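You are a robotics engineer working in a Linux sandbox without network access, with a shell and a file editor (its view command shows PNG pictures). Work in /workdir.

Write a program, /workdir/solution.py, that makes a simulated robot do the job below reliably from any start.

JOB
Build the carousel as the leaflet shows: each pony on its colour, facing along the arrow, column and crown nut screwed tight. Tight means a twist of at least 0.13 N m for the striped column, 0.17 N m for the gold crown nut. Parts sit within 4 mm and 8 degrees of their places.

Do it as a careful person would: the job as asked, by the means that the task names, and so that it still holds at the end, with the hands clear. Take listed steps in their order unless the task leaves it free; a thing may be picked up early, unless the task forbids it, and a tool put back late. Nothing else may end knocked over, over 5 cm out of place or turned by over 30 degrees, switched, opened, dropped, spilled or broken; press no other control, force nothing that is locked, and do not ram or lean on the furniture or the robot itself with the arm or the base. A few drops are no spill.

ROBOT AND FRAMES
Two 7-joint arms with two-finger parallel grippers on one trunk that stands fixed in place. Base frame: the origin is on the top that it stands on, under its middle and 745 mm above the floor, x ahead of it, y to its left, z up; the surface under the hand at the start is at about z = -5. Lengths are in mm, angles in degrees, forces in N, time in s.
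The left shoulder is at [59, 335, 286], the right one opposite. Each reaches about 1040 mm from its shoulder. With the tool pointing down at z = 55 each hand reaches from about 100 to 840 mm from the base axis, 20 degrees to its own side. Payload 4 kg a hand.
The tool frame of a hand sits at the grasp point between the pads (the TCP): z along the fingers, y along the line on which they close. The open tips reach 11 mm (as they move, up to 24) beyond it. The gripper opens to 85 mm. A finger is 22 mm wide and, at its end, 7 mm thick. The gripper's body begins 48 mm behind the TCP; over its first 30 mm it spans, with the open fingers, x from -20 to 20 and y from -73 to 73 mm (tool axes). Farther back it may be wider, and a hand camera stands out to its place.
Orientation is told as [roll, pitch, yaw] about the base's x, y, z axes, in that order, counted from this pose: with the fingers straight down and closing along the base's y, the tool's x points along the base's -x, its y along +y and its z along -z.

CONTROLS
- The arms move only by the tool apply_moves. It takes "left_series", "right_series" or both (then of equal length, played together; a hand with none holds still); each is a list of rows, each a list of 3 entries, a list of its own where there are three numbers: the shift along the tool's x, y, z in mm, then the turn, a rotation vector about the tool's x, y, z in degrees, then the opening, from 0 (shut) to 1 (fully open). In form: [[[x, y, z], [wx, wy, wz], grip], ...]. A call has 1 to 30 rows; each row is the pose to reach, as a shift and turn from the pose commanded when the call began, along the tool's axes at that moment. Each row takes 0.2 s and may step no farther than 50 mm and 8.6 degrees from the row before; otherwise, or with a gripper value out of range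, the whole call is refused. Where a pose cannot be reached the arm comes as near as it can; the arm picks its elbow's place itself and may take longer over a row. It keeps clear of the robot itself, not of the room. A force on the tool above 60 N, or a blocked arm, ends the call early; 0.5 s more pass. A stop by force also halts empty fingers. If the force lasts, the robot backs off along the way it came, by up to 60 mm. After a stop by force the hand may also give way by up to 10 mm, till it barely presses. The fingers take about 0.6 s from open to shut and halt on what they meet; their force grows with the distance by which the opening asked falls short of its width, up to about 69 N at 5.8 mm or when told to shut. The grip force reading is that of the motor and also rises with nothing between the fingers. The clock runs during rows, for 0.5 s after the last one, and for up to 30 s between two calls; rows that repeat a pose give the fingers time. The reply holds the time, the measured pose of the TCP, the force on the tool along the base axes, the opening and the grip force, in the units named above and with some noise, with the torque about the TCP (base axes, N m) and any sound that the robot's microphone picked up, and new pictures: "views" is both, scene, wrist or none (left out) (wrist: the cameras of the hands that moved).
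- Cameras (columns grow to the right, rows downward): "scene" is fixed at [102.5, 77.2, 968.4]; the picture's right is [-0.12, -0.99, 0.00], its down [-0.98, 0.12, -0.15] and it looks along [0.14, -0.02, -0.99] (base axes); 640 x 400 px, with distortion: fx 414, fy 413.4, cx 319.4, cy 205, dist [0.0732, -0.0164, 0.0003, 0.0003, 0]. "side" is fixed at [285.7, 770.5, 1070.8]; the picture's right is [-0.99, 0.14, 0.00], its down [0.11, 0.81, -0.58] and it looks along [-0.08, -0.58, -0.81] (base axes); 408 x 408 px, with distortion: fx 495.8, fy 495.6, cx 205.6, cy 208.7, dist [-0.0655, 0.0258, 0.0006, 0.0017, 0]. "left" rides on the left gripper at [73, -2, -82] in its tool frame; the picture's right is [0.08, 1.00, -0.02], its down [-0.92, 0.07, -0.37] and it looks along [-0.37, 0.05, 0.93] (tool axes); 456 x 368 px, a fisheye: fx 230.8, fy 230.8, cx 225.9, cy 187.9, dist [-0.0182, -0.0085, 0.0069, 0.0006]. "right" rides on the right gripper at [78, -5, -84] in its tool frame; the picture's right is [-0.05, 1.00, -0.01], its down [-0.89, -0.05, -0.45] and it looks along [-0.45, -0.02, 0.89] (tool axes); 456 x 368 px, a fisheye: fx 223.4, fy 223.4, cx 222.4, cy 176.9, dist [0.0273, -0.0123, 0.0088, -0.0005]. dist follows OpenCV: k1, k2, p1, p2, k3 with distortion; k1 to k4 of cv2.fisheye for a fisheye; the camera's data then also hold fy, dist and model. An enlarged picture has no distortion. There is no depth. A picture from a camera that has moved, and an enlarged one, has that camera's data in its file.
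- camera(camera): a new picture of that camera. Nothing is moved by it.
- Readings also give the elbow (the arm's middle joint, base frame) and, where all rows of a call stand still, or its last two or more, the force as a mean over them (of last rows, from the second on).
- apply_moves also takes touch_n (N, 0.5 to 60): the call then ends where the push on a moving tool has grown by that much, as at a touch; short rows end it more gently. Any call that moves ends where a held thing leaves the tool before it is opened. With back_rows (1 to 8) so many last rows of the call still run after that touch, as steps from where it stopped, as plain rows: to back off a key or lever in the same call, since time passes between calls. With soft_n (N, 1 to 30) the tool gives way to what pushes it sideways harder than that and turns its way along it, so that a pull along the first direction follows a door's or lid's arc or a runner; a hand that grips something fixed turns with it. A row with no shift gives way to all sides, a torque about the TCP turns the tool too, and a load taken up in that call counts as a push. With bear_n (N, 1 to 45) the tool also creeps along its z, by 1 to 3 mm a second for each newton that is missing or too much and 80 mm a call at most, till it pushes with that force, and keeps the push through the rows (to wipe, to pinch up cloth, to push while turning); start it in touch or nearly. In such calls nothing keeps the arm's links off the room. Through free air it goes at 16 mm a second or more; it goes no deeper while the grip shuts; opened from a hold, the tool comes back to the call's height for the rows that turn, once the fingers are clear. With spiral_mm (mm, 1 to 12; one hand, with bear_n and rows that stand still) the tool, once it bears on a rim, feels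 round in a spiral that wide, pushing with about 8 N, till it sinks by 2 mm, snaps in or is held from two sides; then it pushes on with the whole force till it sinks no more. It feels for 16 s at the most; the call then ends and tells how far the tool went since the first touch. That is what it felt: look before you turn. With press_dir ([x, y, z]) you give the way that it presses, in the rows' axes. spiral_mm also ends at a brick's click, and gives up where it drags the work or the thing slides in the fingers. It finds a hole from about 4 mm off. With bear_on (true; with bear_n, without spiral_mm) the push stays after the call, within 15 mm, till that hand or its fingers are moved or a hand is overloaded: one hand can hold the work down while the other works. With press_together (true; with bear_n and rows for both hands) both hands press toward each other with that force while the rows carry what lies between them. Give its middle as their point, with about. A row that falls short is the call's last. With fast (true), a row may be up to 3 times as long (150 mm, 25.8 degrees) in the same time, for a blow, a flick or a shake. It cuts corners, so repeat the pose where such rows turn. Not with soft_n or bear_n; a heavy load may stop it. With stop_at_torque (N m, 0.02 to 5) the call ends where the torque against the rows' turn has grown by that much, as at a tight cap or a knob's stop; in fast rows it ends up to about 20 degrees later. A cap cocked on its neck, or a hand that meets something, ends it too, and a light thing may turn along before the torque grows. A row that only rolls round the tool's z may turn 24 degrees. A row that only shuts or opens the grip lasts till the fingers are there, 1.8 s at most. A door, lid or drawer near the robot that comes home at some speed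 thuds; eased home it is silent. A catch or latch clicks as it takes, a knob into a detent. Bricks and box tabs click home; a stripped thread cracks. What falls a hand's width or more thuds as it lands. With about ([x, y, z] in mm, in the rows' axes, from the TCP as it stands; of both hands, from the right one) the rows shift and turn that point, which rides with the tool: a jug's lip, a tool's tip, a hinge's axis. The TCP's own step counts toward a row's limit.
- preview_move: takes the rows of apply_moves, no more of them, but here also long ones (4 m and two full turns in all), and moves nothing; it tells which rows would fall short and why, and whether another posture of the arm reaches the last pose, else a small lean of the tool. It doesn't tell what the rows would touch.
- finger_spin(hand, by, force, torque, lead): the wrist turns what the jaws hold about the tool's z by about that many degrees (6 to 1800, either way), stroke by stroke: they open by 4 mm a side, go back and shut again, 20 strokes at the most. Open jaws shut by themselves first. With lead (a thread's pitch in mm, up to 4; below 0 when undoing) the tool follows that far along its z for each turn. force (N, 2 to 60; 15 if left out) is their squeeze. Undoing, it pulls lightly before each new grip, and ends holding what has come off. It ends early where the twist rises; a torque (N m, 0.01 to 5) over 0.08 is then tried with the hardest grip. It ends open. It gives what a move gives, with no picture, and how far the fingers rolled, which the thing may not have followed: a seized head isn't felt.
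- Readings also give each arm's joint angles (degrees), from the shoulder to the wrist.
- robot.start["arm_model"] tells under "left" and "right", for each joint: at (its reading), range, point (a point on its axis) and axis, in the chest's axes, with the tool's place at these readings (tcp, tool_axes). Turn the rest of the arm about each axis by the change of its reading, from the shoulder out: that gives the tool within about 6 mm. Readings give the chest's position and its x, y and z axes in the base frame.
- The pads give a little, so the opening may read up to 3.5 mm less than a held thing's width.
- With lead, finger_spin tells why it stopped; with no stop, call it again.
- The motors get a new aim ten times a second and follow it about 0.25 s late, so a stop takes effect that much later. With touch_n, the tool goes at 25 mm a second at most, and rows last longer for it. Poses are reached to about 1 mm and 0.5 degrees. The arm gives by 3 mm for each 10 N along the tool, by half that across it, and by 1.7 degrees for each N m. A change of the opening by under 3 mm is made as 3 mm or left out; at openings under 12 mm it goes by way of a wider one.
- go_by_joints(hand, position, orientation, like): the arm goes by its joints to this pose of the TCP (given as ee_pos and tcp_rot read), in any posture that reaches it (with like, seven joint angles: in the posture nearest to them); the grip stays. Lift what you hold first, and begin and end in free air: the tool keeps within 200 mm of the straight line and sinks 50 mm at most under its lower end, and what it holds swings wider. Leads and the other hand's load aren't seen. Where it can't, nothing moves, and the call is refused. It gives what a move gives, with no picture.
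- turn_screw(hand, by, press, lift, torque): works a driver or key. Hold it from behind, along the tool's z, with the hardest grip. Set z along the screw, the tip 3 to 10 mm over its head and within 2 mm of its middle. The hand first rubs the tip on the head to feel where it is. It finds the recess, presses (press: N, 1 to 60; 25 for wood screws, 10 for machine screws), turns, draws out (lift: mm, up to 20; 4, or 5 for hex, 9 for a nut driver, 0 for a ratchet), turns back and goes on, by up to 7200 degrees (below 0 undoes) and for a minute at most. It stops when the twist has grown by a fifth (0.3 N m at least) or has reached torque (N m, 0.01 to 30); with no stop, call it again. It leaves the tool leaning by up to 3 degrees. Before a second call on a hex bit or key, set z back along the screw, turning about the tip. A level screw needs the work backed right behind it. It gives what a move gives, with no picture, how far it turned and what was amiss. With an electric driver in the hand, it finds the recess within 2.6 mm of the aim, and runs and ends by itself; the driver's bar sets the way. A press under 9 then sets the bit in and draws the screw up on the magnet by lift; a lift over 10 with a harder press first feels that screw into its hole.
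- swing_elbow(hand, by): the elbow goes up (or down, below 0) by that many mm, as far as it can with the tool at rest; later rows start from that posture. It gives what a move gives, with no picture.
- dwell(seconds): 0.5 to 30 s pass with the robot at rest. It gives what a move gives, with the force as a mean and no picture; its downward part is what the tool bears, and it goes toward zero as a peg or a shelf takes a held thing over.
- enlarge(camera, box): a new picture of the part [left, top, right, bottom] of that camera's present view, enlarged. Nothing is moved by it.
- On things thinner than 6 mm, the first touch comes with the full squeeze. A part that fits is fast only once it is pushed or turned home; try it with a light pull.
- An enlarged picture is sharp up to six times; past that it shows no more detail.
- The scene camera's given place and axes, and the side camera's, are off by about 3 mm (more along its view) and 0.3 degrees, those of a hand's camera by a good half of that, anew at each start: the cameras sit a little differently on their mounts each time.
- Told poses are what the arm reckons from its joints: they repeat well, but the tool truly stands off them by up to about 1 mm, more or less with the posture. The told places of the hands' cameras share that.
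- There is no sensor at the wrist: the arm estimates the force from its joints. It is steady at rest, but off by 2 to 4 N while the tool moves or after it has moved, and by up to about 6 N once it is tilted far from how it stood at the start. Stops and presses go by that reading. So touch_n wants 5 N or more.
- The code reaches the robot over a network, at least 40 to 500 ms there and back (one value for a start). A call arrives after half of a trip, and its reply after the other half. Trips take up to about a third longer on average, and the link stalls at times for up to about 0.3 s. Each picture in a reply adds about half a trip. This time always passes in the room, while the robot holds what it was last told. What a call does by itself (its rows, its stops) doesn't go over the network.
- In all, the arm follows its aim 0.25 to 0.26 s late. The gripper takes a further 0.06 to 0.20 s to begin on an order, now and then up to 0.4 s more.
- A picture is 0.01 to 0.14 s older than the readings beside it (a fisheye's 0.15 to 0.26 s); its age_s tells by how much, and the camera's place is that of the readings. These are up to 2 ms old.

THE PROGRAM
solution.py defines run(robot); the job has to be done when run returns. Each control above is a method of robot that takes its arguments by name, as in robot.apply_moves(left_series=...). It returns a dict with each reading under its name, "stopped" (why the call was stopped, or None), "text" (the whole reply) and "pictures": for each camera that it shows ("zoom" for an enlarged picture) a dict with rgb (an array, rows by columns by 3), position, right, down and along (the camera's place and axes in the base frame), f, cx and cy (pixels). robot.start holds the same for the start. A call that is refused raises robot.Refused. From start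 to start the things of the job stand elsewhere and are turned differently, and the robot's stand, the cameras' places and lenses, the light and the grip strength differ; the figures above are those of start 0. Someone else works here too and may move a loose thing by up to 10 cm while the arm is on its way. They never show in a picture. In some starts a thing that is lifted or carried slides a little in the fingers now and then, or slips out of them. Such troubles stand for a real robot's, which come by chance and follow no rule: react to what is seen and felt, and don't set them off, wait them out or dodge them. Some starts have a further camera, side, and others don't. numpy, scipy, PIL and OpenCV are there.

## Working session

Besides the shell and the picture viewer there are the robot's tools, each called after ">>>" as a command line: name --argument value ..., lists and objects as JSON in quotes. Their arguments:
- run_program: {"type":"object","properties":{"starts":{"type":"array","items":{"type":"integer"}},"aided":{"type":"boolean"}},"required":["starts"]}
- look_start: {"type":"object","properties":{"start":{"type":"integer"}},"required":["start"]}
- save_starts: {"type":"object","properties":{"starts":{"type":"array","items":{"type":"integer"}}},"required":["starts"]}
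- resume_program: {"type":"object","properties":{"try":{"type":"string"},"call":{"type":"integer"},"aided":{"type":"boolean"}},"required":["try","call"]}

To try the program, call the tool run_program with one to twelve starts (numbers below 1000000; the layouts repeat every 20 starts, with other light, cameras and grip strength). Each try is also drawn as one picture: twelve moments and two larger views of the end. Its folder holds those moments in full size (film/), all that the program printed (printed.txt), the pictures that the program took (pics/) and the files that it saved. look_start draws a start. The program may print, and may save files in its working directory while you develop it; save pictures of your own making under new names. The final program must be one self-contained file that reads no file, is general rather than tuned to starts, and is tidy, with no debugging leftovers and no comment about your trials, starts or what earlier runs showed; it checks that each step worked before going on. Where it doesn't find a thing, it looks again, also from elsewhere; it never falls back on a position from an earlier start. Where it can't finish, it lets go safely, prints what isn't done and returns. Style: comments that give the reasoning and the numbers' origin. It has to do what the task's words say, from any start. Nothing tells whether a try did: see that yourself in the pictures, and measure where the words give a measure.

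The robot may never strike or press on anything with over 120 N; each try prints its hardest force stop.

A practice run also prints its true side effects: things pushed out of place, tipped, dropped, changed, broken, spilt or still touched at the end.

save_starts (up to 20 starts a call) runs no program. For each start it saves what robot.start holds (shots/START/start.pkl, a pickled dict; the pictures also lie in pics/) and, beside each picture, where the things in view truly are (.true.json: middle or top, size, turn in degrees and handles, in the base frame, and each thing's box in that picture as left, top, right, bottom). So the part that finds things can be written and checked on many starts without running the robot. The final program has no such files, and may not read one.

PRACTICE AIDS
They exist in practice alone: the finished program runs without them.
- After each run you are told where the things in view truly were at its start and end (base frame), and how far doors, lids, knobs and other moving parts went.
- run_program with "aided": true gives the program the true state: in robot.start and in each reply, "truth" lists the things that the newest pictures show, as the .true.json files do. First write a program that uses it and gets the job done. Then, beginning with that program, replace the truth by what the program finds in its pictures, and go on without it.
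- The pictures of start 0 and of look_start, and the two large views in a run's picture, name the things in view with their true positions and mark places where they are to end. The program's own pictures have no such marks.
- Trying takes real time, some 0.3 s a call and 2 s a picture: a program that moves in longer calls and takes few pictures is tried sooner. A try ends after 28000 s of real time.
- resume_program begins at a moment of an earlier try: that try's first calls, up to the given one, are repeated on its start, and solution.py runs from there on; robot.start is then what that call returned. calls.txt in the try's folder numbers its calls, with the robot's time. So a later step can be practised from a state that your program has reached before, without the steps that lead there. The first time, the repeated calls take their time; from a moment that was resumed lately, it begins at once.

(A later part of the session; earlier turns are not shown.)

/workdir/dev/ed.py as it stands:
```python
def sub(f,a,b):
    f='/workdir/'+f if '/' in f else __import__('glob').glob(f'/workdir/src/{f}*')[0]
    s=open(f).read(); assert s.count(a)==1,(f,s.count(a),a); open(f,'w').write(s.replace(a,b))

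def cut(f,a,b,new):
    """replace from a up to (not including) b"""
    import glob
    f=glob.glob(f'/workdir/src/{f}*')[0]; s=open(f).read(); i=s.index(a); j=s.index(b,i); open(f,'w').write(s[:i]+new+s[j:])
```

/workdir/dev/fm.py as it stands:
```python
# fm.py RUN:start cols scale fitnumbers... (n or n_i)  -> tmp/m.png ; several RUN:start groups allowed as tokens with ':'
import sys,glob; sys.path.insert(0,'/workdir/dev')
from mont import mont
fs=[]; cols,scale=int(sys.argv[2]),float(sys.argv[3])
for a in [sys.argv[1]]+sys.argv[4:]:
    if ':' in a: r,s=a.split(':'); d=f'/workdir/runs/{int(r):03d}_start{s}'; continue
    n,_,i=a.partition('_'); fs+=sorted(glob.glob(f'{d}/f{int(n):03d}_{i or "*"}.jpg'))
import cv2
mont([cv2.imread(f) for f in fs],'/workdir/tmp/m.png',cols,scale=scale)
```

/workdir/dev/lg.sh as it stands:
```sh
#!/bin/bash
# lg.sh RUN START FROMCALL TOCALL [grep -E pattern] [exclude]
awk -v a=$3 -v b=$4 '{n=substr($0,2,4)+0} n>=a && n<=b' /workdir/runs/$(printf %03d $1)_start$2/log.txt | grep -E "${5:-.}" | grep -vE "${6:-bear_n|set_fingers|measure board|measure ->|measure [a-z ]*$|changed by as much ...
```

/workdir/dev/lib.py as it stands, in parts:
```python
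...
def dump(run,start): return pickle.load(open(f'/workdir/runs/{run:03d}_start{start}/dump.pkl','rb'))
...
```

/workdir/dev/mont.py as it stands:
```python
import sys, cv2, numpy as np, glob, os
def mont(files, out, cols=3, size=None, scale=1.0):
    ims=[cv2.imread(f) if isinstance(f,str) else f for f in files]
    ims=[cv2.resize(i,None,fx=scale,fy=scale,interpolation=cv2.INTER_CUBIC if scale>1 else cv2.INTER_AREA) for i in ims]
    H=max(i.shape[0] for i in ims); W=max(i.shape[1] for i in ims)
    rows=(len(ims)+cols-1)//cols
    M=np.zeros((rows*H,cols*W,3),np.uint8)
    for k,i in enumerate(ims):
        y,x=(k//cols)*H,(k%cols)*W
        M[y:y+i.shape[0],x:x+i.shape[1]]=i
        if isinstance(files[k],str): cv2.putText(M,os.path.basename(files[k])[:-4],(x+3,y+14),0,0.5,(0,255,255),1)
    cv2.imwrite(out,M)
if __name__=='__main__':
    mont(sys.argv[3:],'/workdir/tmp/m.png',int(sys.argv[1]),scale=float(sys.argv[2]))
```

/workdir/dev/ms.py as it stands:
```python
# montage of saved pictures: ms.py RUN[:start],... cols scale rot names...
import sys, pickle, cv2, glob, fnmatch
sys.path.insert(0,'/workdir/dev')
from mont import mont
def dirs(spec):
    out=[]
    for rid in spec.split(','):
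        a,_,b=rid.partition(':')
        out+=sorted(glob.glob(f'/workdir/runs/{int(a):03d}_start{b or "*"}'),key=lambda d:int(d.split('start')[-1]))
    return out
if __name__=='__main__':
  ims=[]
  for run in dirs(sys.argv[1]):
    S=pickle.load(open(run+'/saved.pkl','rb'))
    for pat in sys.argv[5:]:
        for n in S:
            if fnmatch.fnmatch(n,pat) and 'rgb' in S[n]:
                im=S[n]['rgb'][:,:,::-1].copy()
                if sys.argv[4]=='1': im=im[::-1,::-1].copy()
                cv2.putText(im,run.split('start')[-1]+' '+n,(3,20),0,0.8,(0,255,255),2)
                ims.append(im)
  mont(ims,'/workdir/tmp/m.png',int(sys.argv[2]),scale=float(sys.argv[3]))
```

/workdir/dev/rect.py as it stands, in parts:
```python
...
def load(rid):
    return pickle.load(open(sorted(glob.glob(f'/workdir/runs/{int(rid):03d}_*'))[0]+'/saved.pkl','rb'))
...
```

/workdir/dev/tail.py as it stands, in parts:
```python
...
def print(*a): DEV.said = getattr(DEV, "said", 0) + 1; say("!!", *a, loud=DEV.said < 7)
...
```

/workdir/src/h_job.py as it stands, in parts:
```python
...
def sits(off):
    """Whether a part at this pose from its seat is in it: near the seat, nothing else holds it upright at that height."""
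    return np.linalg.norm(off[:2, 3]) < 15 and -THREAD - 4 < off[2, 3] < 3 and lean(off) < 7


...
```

```bash
cd /workdir; python3 - <<'E'
import sys; sys.path.insert(0,'dev')
from ed import *
sub('h','-THREAD - 4 < off','-THREAD - 7 < off')
E
cat dev/endv.py; cat dev/lib.py; python3 dev/why.py 17 4 "purple pony"; python3 dev/why.py 17 6 "teal pony"; python3 dev/endv.py 17 "4:purple pony" "6:teal pony"
```

```text
# endv.py RUN start:name[:call] ... last close view that shows the true thing
exec(open('/workdir/dev/lib.py').read())
KEY = {"nut": "crown nut", "column": "striped column", "canopy": "striped canopy", "pennant": "blue pennant","platform":"carousel platform"}
ims=[]
for a in sys.argv[2:]:
    s,n,*c=a.split(':'); D=dump(int(sys.argv[1]),int(s))['views']; key=KEY.get(n,n+' carousel pony')
    for k in sorted(D,reverse=True):
        if c and k>int(c[0]): continue
        p=D[k]; t=next((t for t in p['truth'] or [] if key in t['name']),None)
        if t and p['side']:
            v=dview(p); C=np.array(t['centre'])
            if v.shows(C[None])[0] and not v.hands[0].hides(v.eye,C[None])[0]:
                u=v.pixels(C); r=70/v.grain(C); M=np.array([[200/r,0,200-u[0]*200/r],[0,200/r,200-u[1]*200/r]])
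                im=cv2.warpAffine(v.rgb[:,:,::-1].clip(0,255).astype(np.uint8),M,(400,400),flags=cv2.INTER_CUBIC); cv2.putText(im,f"{a} @{k} tilt {t['tilt']}",(3,18),0,.6,(0,255,255),2); ims.append(im); break
while len(ims)%3: ims.append(ims[0]*0)
cv2.imwrite('/workdir/tmp/m.png',np.vstack([np.hstack(ims[i:i+3]) for i in range(0,len(ims),3)]))
import os; os.environ["OMP_NUM_THREADS"]=os.environ["OPENBLAS_NUM_THREADS"]="1"
import sys,glob,pickle,time,json
sys.path.insert(0,'/workdir/dev')
from mont import mont
from ms import dirs
for _f in sorted(glob.glob('/workdir/src/*.py')): exec(compile(open(_f).read(),_f,'exec'))
np.set_printoptions(precision=2,suppress=True,linewidth=200)
def data(spec='9,10'):
    return {int(d.split('start')[-1]):pickle.load(open(d+'/saved.pkl','rb')) for d in dirs(spec)}
def TR(S,key):
    for p in S.values():
        for t in p.get('truth') or p.get('readings',{}).get('truth',[]):
            if key in t['name']: return t
def sizes(S):
    sx=TR(S,'board')['size'][0]/660; sz=TR(S,'column')['size'][2]/130
    return np.array([sx,sx,sz])
def mkview(p,off=(0,0,0)):
    if p.get('tool') is None: return View(p)
    return View(p,p['tool'][:3,:3]@np.array(off,float),[Thing('hand',gripper_shape(round(p['width'])),p['tool'])])
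def overlay(view,things,text='',k=2,others=(),gain=1.0,spacing=1.0):
    im=cv2.resize(np.clip(view.rgb[:,:,::-1]*gain,0,255).astype(np.uint8),None,fx=k,fy=k,interpolation=cv2.INTER_CUBIC)
    for th in things:
        P,N,col,_=th.outline(view,spacing,[o for o in others if o.name!=th.name])
        if not len(P): continue
        w=max(0.3,0.7*view.grain(P.mean(0))); off,ev=edges_across(view,P,N,col,3*w+1); E=(ev*np.exp(-0.5*(off/w)**2)).max(1)
        for (u,v),e in zip((view.pixels(P)+0.5)*k-0.5,E):
            cv2.circle(im,(int(u*8),int(v*8)),8,(255,255,0) if e>0.5 else (0,0,255),-1,cv2.LINE_AA,3)
    cv2.putText(im,text,(3,int(12*k)),0,0.45*k,(0,255,255),max(1,int(k)))
    return im
def truepose(S,key,shape):
    t=TR(S,key); sz=sizes(S)
    mid=(shape.corners.min(0)+shape.corners.max(0))/2*sz
    return upright(t['centre'],t['yaw'])@frame(-mid)
def dump(run,start): return pickle.load(open(f'/workdir/runs/{run:03d}_start{start}/dump.pkl','rb'))
def dview(p):
    p=dict(p,rgb=cv2.imdecode(p['rgb'],1))
    return View(p,p['offset'],[Thing('hand',gripper_shape(round(p['width'])),p['tool'])] if p['tool'] is not None else [])
class FakeRobot:
    class Refused(Exception): pass
    def __init__(s,start): s.start=pickle.load(open(f'/workdir/shots/{start%20}/start.pkl','rb'))
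def fakejob(start,st):
    j=Job(FakeRobot(start)); j.poses,j.size,j.built=dict(st['poses']),st['size'],list(st['built']); return j
ends on board [[-270.   10.   -2.]
 [-259.    2.   94.]
 [-236.    7.   34.]] world [327. 142.  53.]
(89, ('fing:pink pony',)) 48
ends on board [[240. -13.  19.]
 [166. -80.  -1.]
 [189. -18.  13.]] world [ 234. -224.   10.]
(4, ('fing:canopy',)) 4
(15, ('fing:canopy',)) 14
(52, ('fing:canopy',)) 4
(57, ('fing:canopy',)) 4
(4, ('ik', 'fing:canopy')) 2
(4, ('body:canopy', 'fing:canopy')) 2
(15, ('ik', 'fing:canopy')) 2
(57, ('ik', 'body:trunk', 'fing:canopy')) 2
(90, ('ik', 'body:trunk', 'fing:board')) 1
(90, ('ik', 'body:trunk', 'body:board', 'fing:board')) 1
(90, ('ik', 'body:trunk', 'fing:board', 'body:surr')) 1
(90, ('ik', 'body:trunk', 'body:board', 'fing:board', 'body:surr')) 1Traceback (most recent call last):
  File "/workdir/dev/endv.py", line 16, in <module>
    cv2.imwrite('/workdir/tmp/m.png',np.vstack([np.hstack(ims[i:i+3]) for i in range(0,len(ims),3)]))
                                     ~~~~~~~~~^^^^^^^^^^^^^^^^^^^^^^^^^^^^^^^^^^^^^^^^^^^^^^^^^^^^^^
    return _nx.concatenate(arrs, 0, dtype=dtype, casting=casting)
           ~~~~~~~~~~~~~~~^^^^^^^^^^^^^^^^^^^^^^^^^^^^^^^^^^^^^^^
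ValueError: need at least one array to concatenate
```

View /workdir/tmp/m.png

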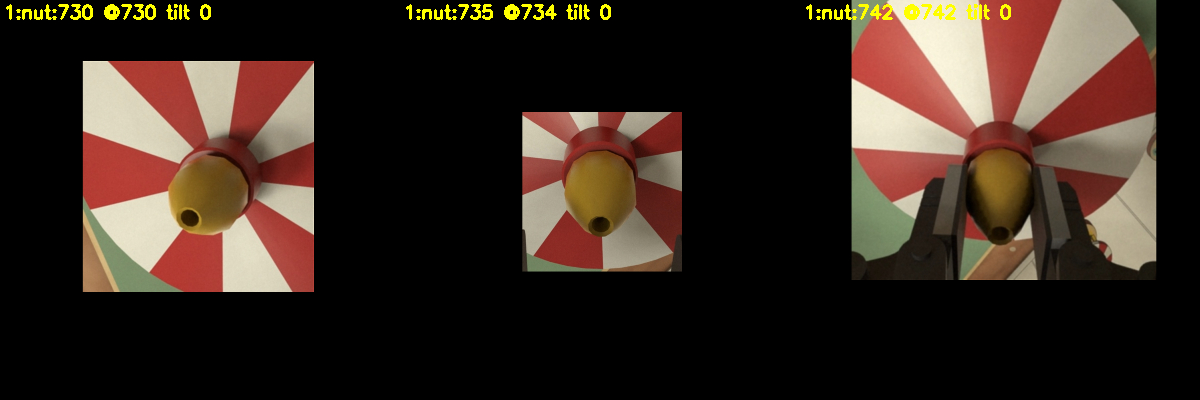

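```bash
cd /workdir; W=210 dev/lg.sh 017 4 455 500 "spot|measure|fit" "board"; python3 dev/endv.py 17 4:purple 6:teal 18:pink 19:teal 8:yellow:720 8:yellow:880
```

```text
awk: fatal: cannot open file `/workdir/runs/015_start4/log.txt' for reading: No such file or directory
```

View /workdir/tmp/m.png

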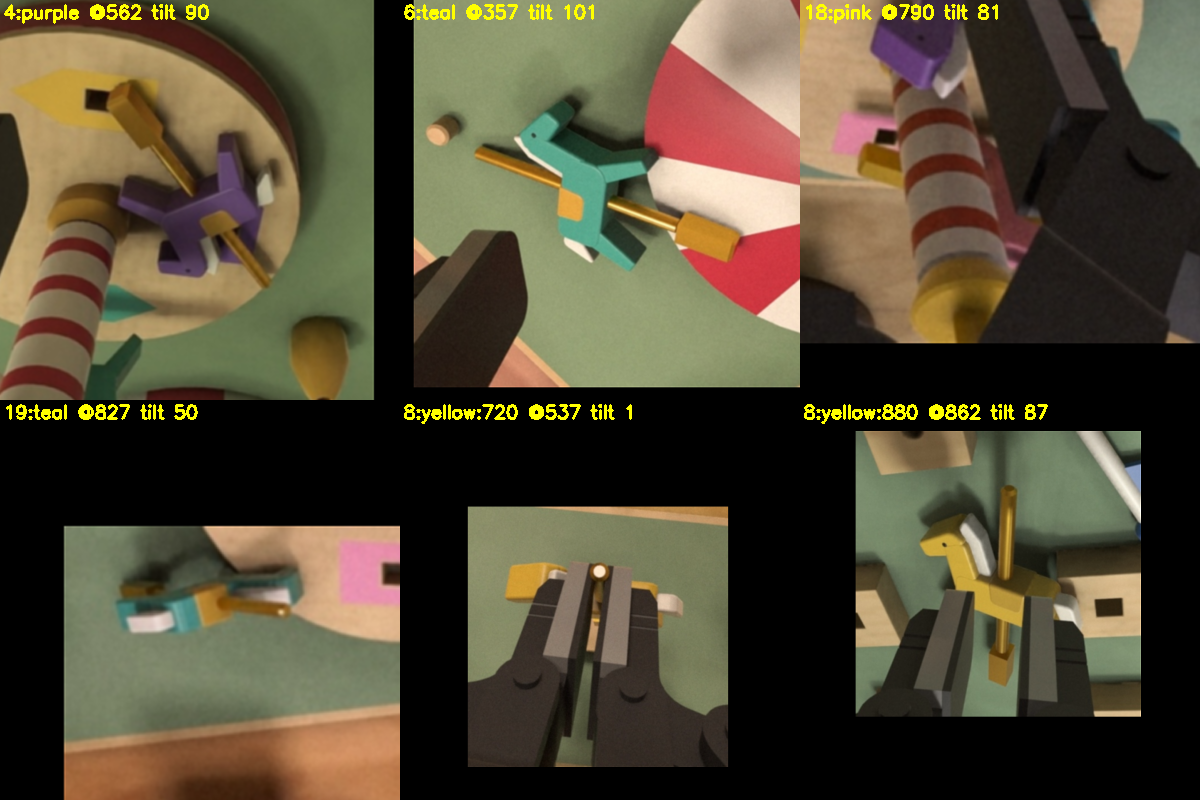

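```bash
cd /workdir; W=200 dev/lg.sh 17 4 455 580 "spot|measure ->|plan|!!" "board" | head -50; python3 dev/why.py 17 4 "purple pony" 511 2>&1 | tail -16; python3 - <<'E'
import pickle
print([k for k in pickle.load(open('/workdir/runs/017_start4/dump.pkl','rb'))['states']])
E
```

```text
455 !! the purple pony slipped out of the fingers
462 spot -> platform m=0.52 [268.3 -103. 25.1] yaw -99.1 lean 0.3| err [-0.7 1. 0.8] yaw -0 tilt 0
462 spot -> platform m=0.53 [268.6 -102.9 25.1] yaw -99.0 lean 0.1| err [-0.4 1.1 0.7] yaw -0 tilt 0
462 measure -> True size [0.955 0.955 1.063]
468 spot -> purple pony m=0.00 
468 spot -> purple pony m=0.06 [256.1 -100.7 4.] yaw -170.2 lean 0.5| err [-52.7 -8.4 23.6] yaw -18 tilt 90
468 measure -> False size [0.955 0.955 1.063]
470 spot -> purple pony m=0.17 [447.2 -99.4 9.3] yaw -6.0 lean 89.9| err [145.1 43.8 -22.6] yaw 146 tilt 90
478 spot -> purple pony m=0.46 [308.7 -103.1 4.2] yaw -126.5 lean 1.0| err [-0.4 -11. 23.8] yaw 26 tilt 90
484 spot -> purple pony m=0.00 
484 measure -> False size [0.955 0.955 1.063]
487 spot -> purple pony m=0.20 [442.4 -106.3 8.4] yaw -5.7 lean 91.9| err [140.1 36.9 -25.3] yaw 146 tilt 90
490 spot -> purple pony m=0.17 [250.6 -102.9 3.7] yaw -163.8 lean 0.7| err [-58.3 -10.6 23.2] yaw -12 tilt 90
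493 spot -> purple pony m=0.53 [330.2 145.9 4.5] yaw -98.6 lean 4.7| err [18.8 234.7 23.8] yaw 53 tilt 90
499 spot -> purple pony m=0.57 [332.3 147.6 2.2] yaw -97.9 lean 7.6| err [19.4 234.2 21.3] yaw 54 tilt 90
499 spot -> purple pony m=0.57 [332. 147. 3.8] yaw -98.6 lean 6.0| err [19.5 235.3 23.] yaw 53 tilt 90
499 measure -> True size [0.955 0.955 1.063]
499 plan -> None
499 !! no hand gets at the purple pony
505 measure -> True size [0.955 0.955 1.063]
511 spot -> purple pony m=0.53 [332.8 147.3 1.7] yaw -98.0 lean 7.6| err [19.8 233.9 20.7] yaw 54 tilt 90
511 spot -> purple pony m=0.59 [332.9 147.6 2.3] yaw -97.7 lean 7.8| err [19.7 234.3 21.4] yaw 54 tilt 90
511 measure -> True size [0.955 0.955 1.063]
511 plan -> None
511 !! no hand gets at the purple pony
517 measure -> True size [0.955 0.955 1.063]
523 spot -> purple pony m=0.58 [332.2 147.8 2.3] yaw -97.9 lean 7.6| err [19.3 234.4 21.3] yaw 54 tilt 90
523 spot -> purple pony m=0.56 [331.6 145.5 4.3] yaw -98.8 lean 5.2| err [19.3 235. 23.6] yaw 53 tilt 90
523 measure -> True size [0.955 0.955 1.063]
523 plan -> None
523 !! no hand gets at the purple pony
529 measure -> True size [0.955 0.955 1.063]
535 spot -> purple pony m=0.58 [332.5 147.6 2.1] yaw -97.9 lean 7.6| err [19.5 234.2 21.1] yaw 54 tilt 90
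535 spot -> purple pony m=0.57 [331.6 146.2 4.2] yaw -98.7 lean 5.6| err [19.2 235.1 23.5] yaw 53 tilt 90
535 measure -> True size [0.955 0.955 1.063]
535 plan -> None
535 !! no hand gets at the purple pony
541 measure -> True size [0.955 0.955 1.063]
547 spot -> purple pony m=0.51 [332.7 147.3 2.1] yaw -98.0 lean 7.4| err [19.9 234. 21.1] yaw 54 tilt 90
547 spot -> purple pony m=0.58 [333.1 147.8 2.7] yaw -97.9 lean 7.6| err [20. 234.6 21.7] yaw 54 tilt 90
547 measure -> True size [0.955 0.955 1.063]
547 plan -> None
547 !! no hand gets at the purple pony
553 measure -> True size [0.955 0.955 1.063]
559 spot -> purple pony m=0.57 [332.1 147.7 2.2] yaw -98.0 lean 7.5| err [19.3 234.3 21.2] yaw 54 tilt 90
559 spot -> purple pony m=0.60 [331.7 148.5 4.3] yaw -98.5 lean 6.8| err [19.3 235.6 23.5] yaw 53 tilt 90
559 measure -> True size [0.955 0.955 1.063]
559 plan -> None
559 !! no hand gets at the purple pony
565 measure -> True size [0.955 0.955 1.063]
Traceback (most recent call last):
  File "/workdir/dev/why.py", line 20, in <module>
    j=fakejob(s%20,S[k]); j.wary=False; why(j,name)
                   ~^^^
KeyError: 511
['start', 19, 57, 63, 134, 216, 253, 389, 396, 425, 434, 462, 505, 517, 529, 541, 553, 565]
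```

```bash
cd /workdir; W=190 dev/lg.sh 17 8 537 1100 "spot|plan|!!|advance|check_load|REFUSED|release|put|misfit" "board m" | awk '{k=$4 $5; if ($0 ~ /check_load/) {c++; if (c%6!=1) next}; print}' | head -70
```

```text
537 fit#113 check_load yellow pony m=0.65 [215. 163. 33.6] yaw -75.5 lean 0.7 | err [-0.5 -0.1 -1.3] yaw 0 tilt 1
721 plan -> right h90 tool [237.5 165.6 116.9] yaw -167.1 lean 135.9 to board tool [276.9 177.8 105.3] yaw 13.2 lean 135.7 cpu 51
721 put 
838 release 
840 !! the yellow pony does not go down
847 advance yellow pony
858 spot -> yellow pony m=0.52 [241.2 205.9 7.] yaw 92.1 lean 89.6| err [-1.7 0.5 -6.7] yaw 1 tilt 87
858 misfit -> yellow pony [23.3 -155. 4.6] yaw -101.6 lean 86.6
858 plan -> None
858 plan -> left h90 tool [336.3 208.6 37.8] yaw 2.0 lean 163.4 to board tool [172.5 240.7 96.9] yaw 33.3 lean 110.0 cpu 56
866 put 
872 plan -> left h90 tool [368.7 52. 323.2] yaw 1.8 lean 163.6 to board tool [174.2 241.8 97.4] yaw 33.3 lean 110.0 cpu 59
872 put 
877 plan -> left h90 tool [377.4 12.9 311.8] yaw 1.9 lean 163.9 to board tool [174.2 241.8 97.4] yaw 33.3 lean 110.0 cpu 61
877 put 
882 plan -> left h90 tool [379.3 3.2 309.2] yaw 2.0 lean 163.9 to board tool [336.8 208.6 36.2] yaw 2.0 lean 163.6 cpu 63
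882 put 
887 fit#130 check_load yellow pony m=0.41 [241.1 205.4 29.] yaw 90.9 lean 86.7 | err [-0.9 -1.2 -0.2] yaw -0 tilt 87
891 release 
893 !! no clear way for the left hand
900 advance yellow pony
906 misfit -> yellow pony [23.2 -163.6 3.3] yaw -104.9 lean 87.5
906 plan -> None
906 plan -> right h90 tool [334.4 209.7 35.] yaw -1.9 lean 162.5 to board tool [173.2 234.4 96.9] yaw 27.8 lean 110.0 cpu 66
918 put 
923 REFUSED go_by_joints it found no way there; nothing moved {'position': array([175., 235., 250.]), 'orientation': array([-0., 70., -152.]), 'like': array([128., 43., 30., 105., 74., 51., 
923 REFUSED go_by_joints it found no way there; nothing moved {'position': array([266., 210., 228.]), 'orientation': array([6., 60., -171.]), 'like': array([110., 46., 23., 87., 52., 63., -1
924 REFUSED go_by_joints it found no way there; nothing moved {'position': array([266., 210., 228.]), 'orientation': array([6., 60., -171.]), 'like': array([110., 46., 23., 87., 52., 63., -1
926 REFUSED go_by_joints it found no way there; nothing moved {'position': array([175., 235., 160.]), 'orientation': array([-0., 70., -152.]), 'like': array([125., 53., 25., 106., 80., 50., 
926 REFUSED go_by_joints it found no way there; nothing moved {'position': array([276., 175., 216.]), 'orientation': array([6., 64., -166.]), 'like': array([113., 43., 24., 101., 63., 56., -
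927 REFUSED go_by_joints it found no way there; nothing moved {'position': array([276., 175., 216.]), 'orientation': array([6., 64., -166.]), 'like': array([113., 43., 24., 101., 63., 56., -
929 REFUSED go_by_joints it found no way there; nothing moved {'position': array([175., 235., 160.]), 'orientation': array([-0., 70., -152.]), 'like': array([125., 53., 25., 106., 80., 50., 
929 REFUSED go_by_joints it found no way there; nothing moved {'position': array([275., 165., 223.]), 'orientation': array([5., 66., -162.]), 'like': array([115., 41., 26., 108., 70., 53., -
929 plan -> right h90 tool [346.2 67.4 267.8] yaw 8.2 lean 121.7 to board tool [254.8 255.6 97.3] yaw 27.9 lean 110.1 cpu 67
929 put 
935 fit#142 check_load yellow pony m=0.33 [268.8 264. 33.7] yaw 104.2 lean 2.5 | err [0.8 0.2 -1.1] yaw -2 tilt 5
935 fit#148 check_load yellow pony m=0.28 [268.6 263.5 34.6] yaw 102.5 lean 1.8 | err [-0.1 -0.3 -0.3] yaw -3 tilt 5
994 release 
996 !! it found no way there; nothing moved
1006 spot -> platform m=0.53 [309. 7.5 24.] yaw -77.7 lean 0.2| err [-1. -1.5 1.6] yaw 0 tilt 0
1006 spot -> platform m=0.45 [308.9 7.5 23.8] yaw -77.7 lean 0.2| err [-1.1 -1.5 1.4] yaw 0 tilt 0
1006 advance yellow pony
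1016 spot -> yellow pony m=0.55 [241.6 269.7 8.8] yaw 106.0 lean 93.6| err [-3.6 0.6 -9.4] yaw -5 tilt 102
1016 misfit -> yellow pony [7.2 -215.8 18.2] yaw -82.0 lean 101.6
1016 plan -> None
1016 plan -> left h52 tool [300.8 281.3 31.] yaw -161.8 lean 168.4 to board tool [398.7 143.1 32.3] yaw -87.8 lean 168.4 cpu 77
1024 put 
1034 release 
1036 advance yellow pony
1043 misfit -> yellow pony [-111.3 -8.7 -0.5] yaw -2.9 lean 90.1
1043 plan -> None
1043 plan -> left h90 tool [388.4 189.7 26.5] yaw 99.4 lean 144.9 to board tool [237. 155. 102.2] yaw -166.6 lean 125.0 cpu 78
1052 put 
1054 REFUSED go_by_joints it found no way there; nothing moved {'position': array([237., 155., 135.]), 'orientation': array([-0., 55., 14.]), 'like': array([6., 44., -14., 108., -18., 77., 1
1062 release 
```

```bash
cd /workdir; W=230 dev/lg.sh 17 8 530 845 "" "board m|swing" | awk '{if ($0 ~ /stopped:/) next; if ($0 ~ /slide/) {c++; if (c>14 && c%17!=1) next}; print}' | sed "s/{'touch_n': 7.0}//" | cut -c1-170 | head -60
```

```text
534 fit#109 check_load yellow pony m=0.70 [216.8 152.1 34.1] yaw -75.9 lean 1.1 | err [-0.4 -0.8 -0.7] yaw 0 tilt 0
534 fit#110 check_load yellow pony m=0.62 [216.1 153.2 30.7] yaw -76.1 lean 0.7 | err [-1.1 -0.3 -4.1] yaw -0 tilt 0
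537 fit#113 check_load yellow pony m=0.65 [215. 163. 33.6] yaw -75.5 lean 0.7 | err [-0.5 -0.1 -1.3] yaw 0 tilt 1
537 fit#114 check_load yellow pony m=0.65 [215. 163. 33.6] yaw -75.5 lean 0.7 | err [-0.5 -0.1 -1.3] yaw 0 tilt 1
538 sl [-0.3 -0.4 0.5] [234.2 166.8 125.1] yaw -166.6 lean 135.8 F [-0.9 -2. 1.] T -0.02 w 4.8
539 sl [0.4 0.3 -0.1] [233.5 166.1 124.2] yaw -167.3 lean 135.9 F [-1.2 -2. 0.6] T -0.07 w 4.8
540 sl [0.1 0.4 -0.5] [233.8 166. 123.1] yaw -166.1 lean 135.9 F [-1.4 -1.8 0.6] T -0.06 w 4.8
541 sl [-0.3 -0.7 -26.1] [234.2 167.1 117.4] yaw -166.3 lean 135.6 F [-1.2 -2.3 2.] T -0.13 w 4.8
543 sl [0.1 0.3 -0.1] [234.9 166.1 123.5] yaw -167.5 lean 135.6 F [-1.7 -1.7 -0.7] T -0.21 w 4.8
544 sl [-0.7 -0.5 -0.3] [235.7 166.9 122.2] yaw -166.5 lean 136.1 F [-1.9 -1.3 -0.6] T -0.11 w 4.8
545 sl [0.7 1.2 0.7] [234.3 165.2 119.7] yaw -166.3 lean 135.6 F [-0.8 -1.2 0.] T -0.02 w 4.8
546 sl [0.1 -0.1 -26.1] [234.9 166.5 117.4] yaw -166.7 lean 135.5 F [-2.5 -2.2 -0.1] T -0.10 w 4.8
548 sl [0.4 0.1 0.3] [234.1 167.2 123.1] yaw -167.0 lean 135.9 F [-1.2 -1.4 -1.] T -0.20 w 4.8
549 sl [-0. 0.1 0.2] [234.5 167.2 121.7] yaw -166.7 lean 135.5 F [-1.7 -1.2 -0.8] T -0.10 w 4.8
550 sl [-0.2 -1. -0.1] [234.7 168.3 120.5] yaw -167.0 lean 135.9 F [-2.3 -1.4 -0.2] T -0.09 w 4.8
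551 sl [-0.3 -0.7 -26.1] [234.8 168. 117.4] yaw -167.0 lean 135.8 F [-2. -1.4 1.5] T -0.08 w 4.8
553 sl [-0.6 -0.4 0.2] [234. 167.7 123.2] yaw -166.7 lean 135.5 F [-1.5 -1.7 -1.3] T -0.32 w 4.8
554 sl [0.6 0.3 -0.2] [232.8 167. 122.1] yaw -166.5 lean 135.9 F [-1.9 -1.1 0.2] T -0.15 w 4.8
555 sl [-0.3 -0.3 0.2] [233.7 167.6 120.2] yaw -167.1 lean 135.5 F [-2.2 -1.9 1.2] T -0.07 w 4.8
556 sl [-0.4 -0.5 -25.8] [233.8 167.8 117.1] yaw -167.0 lean 135.5 F [-1.6 -2.4 2.6] T -0.06 w 4.8
558 sl [0.2 0.4 -0.3] [232.6 166. 123.4] yaw -166.8 lean 136.0 F [-1.9 -1.4 -1.2] T -0.21 w 4.8
559 sl [-0.1 0.4 1.] [232.9 166. 120.6] yaw -166.5 lean 135.5 F [-2.1 -1.9 -0.1] T -0.11 w 4.8
560 sl [-0.2 -0.5 -0.8] [233. 166.9 120.9] yaw -166.9 lean 136.0 F [-2.5 -2.6 -0.8] T -0.17 w 4.8
561 sl [-0.4 -0.8 -26.4] [233.2 167.2 117.7] yaw -166.9 lean 135.9 F [-2.2 -2.7 0.7] T -0.09 w 4.8
563 sl [0.1 -0.3 -0.6] [233.3 165.7 124.3] yaw -167.0 lean 135.6 F [-1.6 -1.6 -0.6] T -0.24 w 4.8
564 sl [0.6 0.5 0.8] [232.8 164.9 121.4] yaw -166.5 lean 135.6 F [-0.8 -1.3 0.3] T -0.06 w 4.8
565 sl [-0.3 -0.7 0.1] [233.7 166.1 120.6] yaw -166.9 lean 136.0 F [-1.4 -2.2 0.8] T -0.13 w 4.8
566 sl [-0.2 -0.9 -26.1] [233.6 166.3 117.4] yaw -166.8 lean 135.9 F [-1.1 -1.6 1.7] T -0.01 w 4.8
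568 sl [-0. 0.7 0.4] [234.5 164.7 123.] yaw -166.8 lean 135.2 F [-1.6 -1.4 -0.6] T -0.08 w 4.8
569 sl [0.2 -0.8 -0.2] [234.3 166.2 122.1] yaw -166.8 lean 136.0 F [-1.4 -1.6 -0.4] T -0.09 w 4.8
570 sl [0.8 0.2 0.1] [233.7 165.2 120.3] yaw -167.0 lean 135.6 F [-1.5 -0.5 0.3] T 0.03 w 4.8
571 sl [0.4 0.1 -25.9] [234.1 165.3 117.2] yaw -166.9 lean 135.4 F [-1.9 -0.7 0.6] T 0.03 w 4.8
573 sl [0.4 -0.2 0.8] [235.7 166.6 122.4] yaw -166.7 lean 135.8 F [-1.5 -1. -0.5] T -0.17 w 4.8
574 sl [-0.5 0.5 -0.5] [236.6 165.9 122.2] yaw -166.7 lean 135.8 F [-1. -0.7 0.] T -0.16 w 4.8
575 sl [0.6 0.2 0.3] [235.5 166.2 119.9] yaw -166.9 lean 135.4 F [-1. -0.8 0.7] T -0.09 w 4.8
576 sl [0.6 -0.4 -26.] [235.5 166.8 117.3] yaw -166.9 lean 135.4 F [-2.4 -1.3 1.6] T -0.11 w 4.8
578 sl [0.1 0.6 0.4] [235.7 166.9 122.9] yaw -166.7 lean 135.8 F [-1.9 -1.3 -0.7] T -0.24 w 4.8
579 sl [-0.3 -0.3 -0.2] [236.1 167.8 122.] yaw -166.7 lean 135.8 F [-1.7 -2.1 -0.6] T -0.24 w 4.8
580 sl [-0.3 -0. -0.4] [236.1 167.5 120.7] yaw -166.7 lean 135.8 F [-1.6 -2. -0.7] T -0.15 w 4.8
581 sl [0.4 -0.1 -26.] [235.4 167.6 117.3] yaw -167.1 lean 135.6 F [-1. -1.2 1.2] T -0.03 w 4.8
583 sl [0.4 -0. 0.3] [234.6 168.3 123.] yaw -166.6 lean 135.6 F [-0.5 -2.3 -1.2] T -0.30 w 4.8
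584 sl [-0.6 -0.1 -0.2] [235.6 168.4 122.] yaw -167.1 lean 135.7 F [-1.6 -1.2 -0.9] T -0.12 w 4.8
585 sl [-0.2 -0.4 -0.9] [235.2 168.7 121.2] yaw -166.6 lean 135.7 F [-1.6 -0.6 -0.8] T -0.10 w 4.8
586 sl [0.1 -0.6 -25.9] [234.9 168.9 117.2] yaw -166.6 lean 135.5 F [-2.4 -1.2 0.2] T -0.11 w 4.8
588 sl [-0.2 -0.2 -0.7] [234.1 168.8 123.9] yaw -166.5 lean 135.5 F [-1.8 -1.7 -1.4] T -0.34 w 4.8
589 sl [0.5 0.8 0.] [233.4 167.8 121.7] yaw -167.0 lean 136.2 F [-1. -1.8 0.3] T -0.20 w 4.8
590 sl [-0.3 -0.4 1.] [234.2 169. 119.2] yaw -167.0 lean 135.5 F [-1.6 -1.6 0.3] T -0.09 w 4.8
591 sl [-0.7 -0.7 -25.9] [234.6 169.3 117.2] yaw -166.9 lean 135.3 F [-1.3 -1.2 1.1] T -0.02 w 4.8
593 sl [-0.3 0.3 0.3] [233.1 168. 122.9] yaw -166.4 lean 136.0 F [-0.8 -0.3 -0.2] T -0.24 w 4.8
594 sl [0. 0.2 -0.4] [232.8 168.1 122.1] yaw -166.9 lean 136.0 F [-0.1 -1.2 -0.1] T -0.29 w 4.8
595 sl [0.1 -0.1 0.4] [232.7 168.4 119.8] yaw -166.9 lean 135.3 F [-0.3 -1.8 0.3] T -0.30 w 4.8
596 sl [-0.1 -0.7 -25.9] [232.9 169. 117.2] yaw -166.9 lean 135.3 F [0.1 -2. 0.6] T -0.29 w 4.8
598 sl [-0.2 -0.7 0.] [232.2 168.2 123.2] yaw -167.2 lean 135.7 F [-1.7 -1.9 -1.5] T -0.38 w 4.8
599 sl [0.1 0.2 -0.5] [231.9 167.3 122.2] yaw -166.3 lean 136.1 F [-1.2 -1.6 -0.1] T -0.30 w 4.8
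600 sl [0.2 0.2 0.8] [231.8 167.3 119.4] yaw -166.5 lean 135.7 F [-0.9 -1.1 1.1] T -0.15 w 4.8
601 sl [-0.2 -0.6 -25.9] [232.2 168.1 117.2] yaw -166.9 lean 135.3 F [-1.2 -2.2 1.4] T -0.21 w 4.8
603 sl [0.2 -0. -1.] [231.5 166.4 124.2] yaw -166.8 lean 136.1 F [-1.2 -1.5 0.1] T -0.28 w 4.8
604 sl [-0.2 -0. 0.9] [231.9 166.4 120.8] yaw -167.2 lean 135.7 F [-0.7 -1.3 0.2] T -0.19 w 4.8
605 sl [-0.5 0.2 0.2] [232.2 166.2 120.] yaw -166.3 lean 135.5 F [-0.5 -2.6 -0.2] T -0.27 w 4.8
606 sl [-0.8 -0.1 -25.8] [232.5 166.5 117.1] yaw -166.3 lean 135.3 F [-0.6 -2.4 0.5] T -0.22 w 4.8
```

```bash
cd /workdir; W=200 dev/lg.sh 17 8 520 537 "aim|plan|sight"; W=200 dev/lg.sh 17 8 721 735 "aim|plan|check_load"; W=200 dev/lg.sh 17 8 929 995 "aim|release|left \[.*-1[0-9]\.[0-9]?\]"; grep "sight.*pony" runs/017_start8/log.txt | head -4 | cut -c1-170; python3 dev/fm.py 17:8 3 0.7 111 115 116 113 119 120
```

```text
534 fit#111 aim board m=0.38 [328.2 11.2 1.1] yaw -75.9 lean 0.0 | err [0.2 1.2 1.2] yaw 0 tilt 0
534 fit#112 aim board m=0.45 [325.9 20.2 1.1] yaw -75.9 lean 0.0 | err [-2.1 10.2 1.2] yaw 0 tilt 0
537 fit#115 aim board m=0.33 [325.7 20. 1.] yaw -76.0 lean 0.0 | err [-2.3 10. 1.2] yaw -0 tilt 0
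537 fit#116 aim board m=0.34 [324.1 27.2 1.] yaw -76.0 lean 0.0 | err [-3.9 17.2 1.2] yaw 0 tilt 0
721 plan -> right h90 tool [237.5 165.6 116.9] yaw -167.1 lean 135.9 to board tool [276.9 177.8 105.3] yaw 13.2 lean 135.7 cpu 51
729 fit#117 check_load yellow pony m=0.51 [297.4 182.7 33.6] yaw 104.5 lean 1.1 | err [2.4 0.9 -1.3] yaw -6 tilt 2
729 fit#118 check_load yellow pony m=0.40 [301.1 183.7 35.5] yaw 105.2 lean 5.8 | err [2. 0.8 0.4] yaw -6 tilt 2
729 fit#119 aim board m=0.02 [324.7 19.8 1.] yaw -76.1 lean 0.0 | err [-3.3 9.8 1.2] yaw -0 tilt 0
729 fit#120 aim board m=0.03 [309.5 21.7 1.] yaw -75.5 lean 0.0 | err [-18.5 11.7 1.2] yaw 0 tilt 0
935 fit#150 aim board m=0.50 [324.8 8.7 1.] yaw -76.3 lean 0.0 | err [-3.2 -1.3 1.2] yaw -0 tilt 0
935 fit#151 aim board m=0.26 [333.7 11. 1.] yaw -76.4 lean 0.0 | err [5.7 1. 1.2] yaw -0 tilt 0
[ 254  386.4]   fit#36 sight teal pony m=0.81 moved [2.4 0.7 0.1] [275.8 267.4  -0.3] yaw -75.6 lean 8.7 | err [ 2.   0.1 -0.8] yaw 0 tilt 9 age 0
[ 254  386.4]   fit#37 sight teal pony m=0.81 moved [0.2 0.7 0.1] [275.8 267.4  -0.3] yaw -75.6 lean 8.7 | err [ 2.   0.1 -0.8] yaw 0 tilt 9 age 0
[ 288  449.3]   fit#43 sight teal pony m=0.72 moved [ 2.4  0.9 -0. ] [265.  196.1   7.5] yaw -145.6 lean 84.7 | err [ 0.9  0.5 -0.6] yaw -1 tilt 84 age 0
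[ 288  449.3]   fit#44 sight teal pony m=0.73 moved [ 0.2 -1.3 -0. ] [265.  196.1   7.5] yaw -145.6 lean 84.7 | err [ 0.9  0.5 -0.6] yaw -1 tilt 84 age 0
```

View /workdir/tmp/m.png

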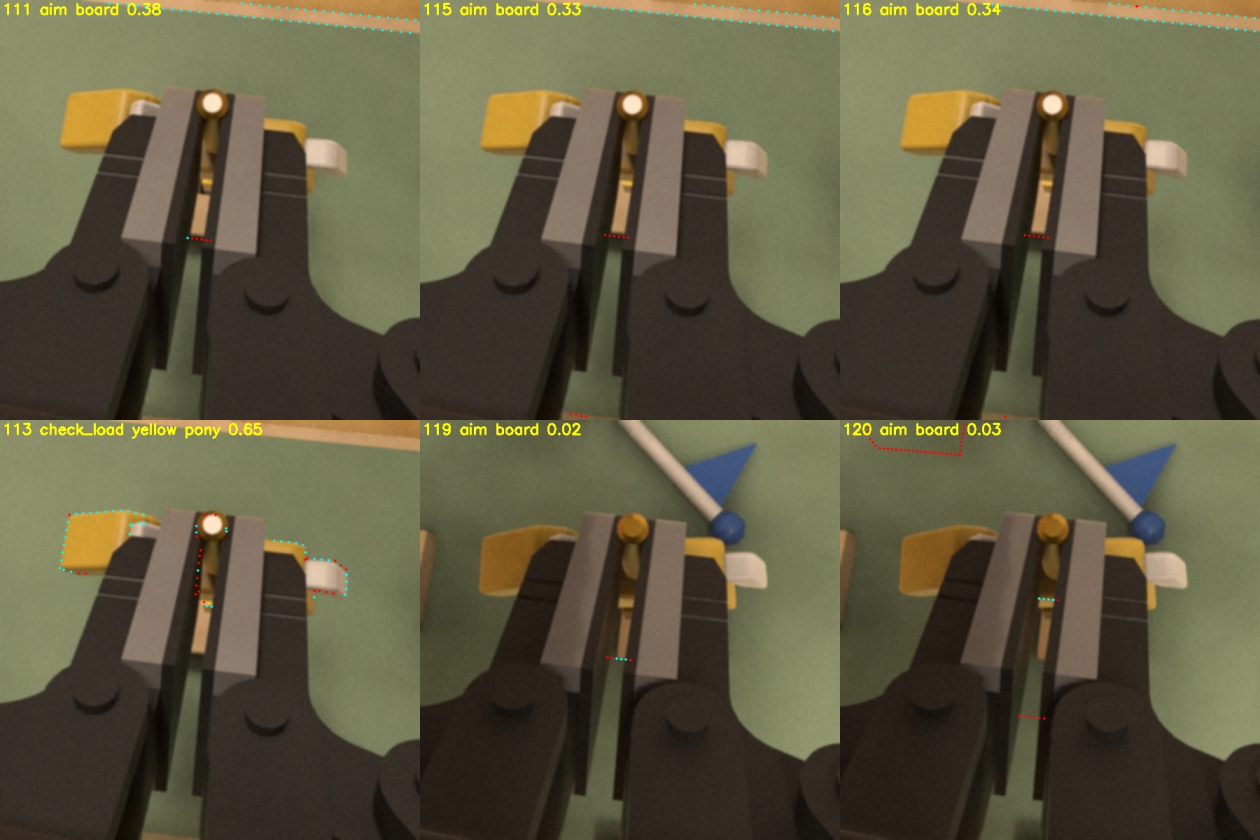

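```bash
cd /workdir; W=150 dev/lg.sh 17 8 935 996 "" "stopped|check_load" | awk '/sl \[/{ if ($0 !~ /sl \[[^]]* -?[0-9]?[2-9]\.[0-9]? ?\]/ && $0 !~ / -[12][0-9]\.[0-9]? ?\] \[/) next} {print}'; echo; W=170 dev/lg.sh 17 3 560 660 "" "stopped|board m|swing" | head -70
```

```text
935 fit#150 aim board m=0.50 [324.8 8.7 1.] yaw -76.3 lean 0.0 | err [-3.2 -1.3 1.2] yaw -0 tilt 0
935 fit#151 aim board m=0.26 [333.7 11. 1.] yaw -76.4 lean 0.0 | err [5.7 1. 1.2] yaw -0 tilt 0
939 sl [0.4 -0.6 -26.1] [254. 256.2 109.5] yaw 26.7 lean 110.0 F [3.5 0.9 0.6] T 0.33 w 4.8
944 sl [-0.6 -0.6 -25.8] [256.1 256.2 109.2] yaw 27.0 lean 110.0 F [1.9 2.4 -0.4] T 0.05 w 4.8
949 sl [-0.4 -1.1 -25.9] [255.4 257.6 109.3] yaw 26.9 lean 110.0 F [1.7 1.9 -0.6] T 0.13 w 4.8
954 sl [-0.4 -0.7 -25.7] [254.3 257.2 109.1] yaw 26.8 lean 110.0 F [1.5 3.5 1.3] T -0.16 w 4.8
959 sl [-0.4 0.8 -25.8] [253.7 254.8 109.2] yaw 26.7 lean 109.8 F [2.6 1.8 -1.1] T 0.06 w 4.8
964 sl [-0.1 -0.6 -25.4] [254. 255.2 108.8] yaw 27.1 lean 110.0 F [2.3 2.2 -0.9] T 0.03 w 4.8
969 sl [-0.3 -0.2 -25.2] [255.3 254.8 108.6] yaw 27.0 lean 110.0 F [2.1 2.6 -0.2] T 0.04 w 4.8
974 sl [-0.7 -1. -25.] [257.3 256.6 108.4] yaw 26.6 lean 109.6 F [2. 1.9 -0.2] T 0.13 w 4.8
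979 sl [0.3 -0.9 -25.4] [256. 257.6 108.8] yaw 27.4 lean 110.1 F [1.4 1.8 0.6] T 0.03 w 4.8
984 sl [-1.3 -0.8 -24.6] [256.8 258.3 108.] yaw 27.0 lean 109.8 F [2.2 0.7 0.] T 0.28 w 4.8
989 sl [-0.4 -1. -24.4] [254.8 258.8 107.8] yaw 25.9 lean 109.9 F [1.4 2. -0.9] T 0.13 w 4.8
994 sl [-0.2 -0.2 -9.5] [253.5 257.7 92.9] yaw 27.5 lean 109.9 F [2.5 2.9 0.2] T 0.01 w 4.8
994 withdraw 
994 release 
995 set_fingers -> right 12.0 reads 12.0 gf 0.0
996 !! it found no way there; nothing moved
996 measure platform

560 set_fingers -> left 85.0 reads 85.1 gf 0.1
563 set_fingers -> left 85.0 reads 85.1 gf 0.0
565 fit#115 measure pennant m=0.73 [288.5 358.6 -7.2] yaw -51.8 lean 80.2 | err [-2. -1. 0.9] yaw 1 tilt 81
565 measure -> True size [0.963 0.963 1.03]
565 misfit -> pennant [-346.6 0.9 -168.] yaw 40.9 lean 80.2
565 plan -> right h53 tool [238.8 319.4 21.9] yaw -141.8 lean 134.8 to nut tool [288.1 7. 228.1] yaw 162.5 lean 145.0 cpu 67
565 grasp 
566 set_fingers -> right 19.0 reads 18.9 gf 0.0
573 fit#117 sight pennant m=0.51 [288.7 358.1 -6.9] yaw -52.4 lean 80.3 | err [-1.9 -1.3 0.9] yaw 1 tilt 81
573 fit#118 sight pennant m=0.51 [288.7 358.1 -6.9] yaw -52.4 lean 80.3 | err [-1.9 -1.3 0.9] yaw 1 tilt 81
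574 sl [0.9 -0.4 0.5] [238.2 319.4 41.3] yaw -144.0 lean 134.5 F [0.8 0.1 2.1] T 0.10 w 18.9
575 sl [-0.1 0.3 -0.2] [239.2 318.7 25.3] yaw -143.6 lean 134.9 F [0.1 -0.1 1.4] T 0.11 w 18.9
576 sl [-0.4 0.3 -1.4] [239.5 318.7 21.5] yaw -143.7 lean 134.9 F [0. 0.1 3.5] T 0.03 w 19.2
577 set_fingers -> right 0.0 reads 11.5 gf 75.6
577 put 
585 fit#119 check_load pennant m=0.78 [268.5 10.4 194.2] yaw -111.6 lean 3.0 | err [-1.4 -3.3 3.1] yaw 1 tilt 5
585 fit#120 check_load pennant m=0.66 [270.8 8.4 188.3] yaw -113.2 lean 3.9 | err [-0.9 -4.1 -2.8] yaw -0 tilt 5
585 fit#121 aim nut m=0.58 [270.9 13.5 143.5] yaw -92.5 lean 0.0 | err [-0.1 -0.5 0.] yaw -173 tilt 0
585 fit#122 aim nut m=0.58 [270.9 13.5 143.5] yaw -92.5 lean 0.0 | err [-0.1 -0.5 0.] yaw -173 tilt 0
588 fit#123 check_load pennant m=0.72 [271.3 12.8 195.] yaw -108.0 lean 0.6 | err [-1.2 -3.8 3.5] yaw 1 tilt 8
588 fit#124 check_load pennant m=0.72 [271.3 12.8 195.] yaw -108.0 lean 0.6 | err [-1.2 -3.8 3.5] yaw 1 tilt 8
588 fit#125 aim nut m=0.58 [270.8 13.5 143.5] yaw -92.6 lean 0.0 | err [-0.2 -0.5 0.] yaw -173 tilt 0
588 fit#126 aim nut m=0.58 [270.8 13.5 143.5] yaw -92.6 lean 0.0 | err [-0.2 -0.5 0.] yaw -173 tilt 0
589 sl [-0.4 0.1 0.3] [287.6 9. 249.4] yaw 169.1 lean 146.5 F [-0.1 -0.7 0.8] T -0.06 w 11.2
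590 sl [-0.3 -0.1 -0.1] [287.5 9.2 248.3] yaw 168.7 lean 146.3 F [0. -0.6 1.6] T -0.07 w 11.2
591 sl [1.2 -0.9 -0.3] [286. 10. 247.] yaw 168.7 lean 146.4 F [0.1 -0.7 1.8] T -0.06 w 11.2
592 sl [-0.6 -0.1 -0.9] [287.8 9.2 215.] yaw 168.5 lean 146.1 F [-0.4 1.9 4.3] T -0.17 w 11.5
592 plan -> right h53 tool [287.8 9.2 215.] yaw 168.5 lean 146.1 to board tool [369.9 216.4 64.4] yaw 130.4 lean 146.4 cpu 68
592 put 
597 fit#127 check_load pennant m=0.46 [359.2 229.6 29.5] yaw -147.4 lean 1.1 | err [-7.9 -5.5 3.1] yaw 1 tilt 20
597 fit#128 check_load pennant m=0.49 [359.9 230.6 22.1] yaw -145.9 lean 0.6 | err [-7.4 -5. -4.5] yaw 2 tilt 20
598 sl [0.8 0.3 0.7] [368.1 215.8 83.6] yaw 132.2 lean 146.6 F [0.4 -0.8 2.2] T -0.07 w 11.5
599 sl [0.4 -0.4 -0.3] [368.5 216.5 83.1] yaw 132.9 lean 147.3 F [-0.2 -1. 1.4] T -0.07 w 11.5
600 sl [-1.2 0.3 0.4] [370.1 215.8 80.9] yaw 132.7 lean 146.6 F [-0.4 -0.7 1.4] T -0.10 w 11.5
601 sl [0.2 -0.5 -9.] [368.7 216.6 59.4] yaw 133.0 lean 147.0 F [0.7 -0.2 2.1] T -0.04 w 11.5
601 withdraw 
601 release 
602 set_fingers -> right 19.0 reads 19.5 gf 0.1
603 !! nothing bears the pennant
603 measure canopy
605 set_fingers -> right 85.0 reads 85.1 gf 0.2
608 set_fingers -> right 85.0 reads 85.1 gf 0.2
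610 fit#131 measure canopy m=0.75 [271.1 12.4 97.3] yaw -93.1 lean 0.3 | err [0.2 -0.5 0.4] yaw 180 tilt 0
610 measure -> True size [0.963 0.963 1.03]
610 advance pennant
610 measure pennant
614 set_fingers -> left 85.0 reads 85.1 gf 0.1
617 set_fingers -> left 85.0 reads 85.1 gf 0.1
619 fit#133 measure pennant m=0.15 [370.2 240.7 -0.5] yaw -148.1 lean 11.1 | err [-8.3 -15.9 27.5] yaw -8 tilt 87
619 spot -> pennant m=0.39 [340. 295.6 1.5] yaw -139.2 lean 88.0| err [-11.8 14.1 2.3] yaw 1 tilt 87
619 fit#134 measure pennant m=0.42 [340.4 296.8 -3.1] yaw -142.0 lean 83.7 | err [-13.4 14.7 -1.9] yaw -2 tilt 87
619 spot -> pennant m=0.78 [390.4 234.9 -1.1] yaw -138.4 lean 85.4| err [-1.4 -1.1 0.8] yaw 2 tilt 87
619 fit#135 measure pennant m=0.68 [389.9 235.7 -1.5] yaw -139.6 lean 87.2 | err [-1.6 0.4 -1.5] yaw 0 tilt 87
619 measure -> True size [0.963 0.963 1.03]
619 misfit -> pennant [-229.3 106.7 -161.3] yaw -46.6 lean 87.2
619 plan -> None
619 plan -> left h53 tool [349.6 282.5 22.1] yaw -49.2 lean 177.2 to board tool [380.5 194.9 23.7] yaw -105.2 lean 177.2 cpu 72
619 grasp 
620 set_fingers -> left 19.0 reads 18.9 gf 0.1
623 fit#137 sight pennant m=0.80 [390.4 236.2 -1.5] yaw -139.6 lean 87.2 | err [-1.1 0.8 -1.5] yaw 0 tilt 87
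623 fit#138 sight pennant m=0.80 [390.4 236.2 -1.5] yaw -139.6 lean 87.2 | err [-1.1 0.8 -1.5] yaw 0 tilt 87
624 sl [0.3 -0.2 -0.] [349.7 283.1 41.9] yaw -49.1 lean 176.9 F [-0.9 -0.2 0.8] T -0.04 w 18.9
625 sl [-0.7 -0.1 0.6] [350.7 283. 24.6] yaw -49.1 lean 177.3 F [-1.1 0.5 0.7] T 0.09 w 18.9
626 sl [-0.1 0.1 -1.] [350.1 282.8 21.2] yaw -49.6 lean 177.3 F [-1. 0.2 3.2] T 0.14 w 18.9
627 set_fingers -> left 0.0 reads 11.2 gf 75.5
627 put 
633 fit#139 check_load pennant m=0.81 [365.5 134.7 18.1] yaw 166.1 lean 87.9 | err [-0.4 1.9 -1.4] yaw 0 tilt 87
633 fit#140 check_load pennant m=0.81 [365.5 134.7 18.1] yaw 166.1 lean 87.9 | err [-0.4 1.9 -1.4] yaw 0 tilt 87
634 sl [0.2 0.3 -0.5] [380.8 194. 30.] yaw -107.2 lean 178.2 F [0.7 -0.5 -0.4] T -0.07 w 11.2
635 sl [-0.1 0.1 0.5] [381.1 194.2 27.5] yaw -107.1 lean 177.9 F [0. 0.2 -1.] T -0.04 w 11.2
```

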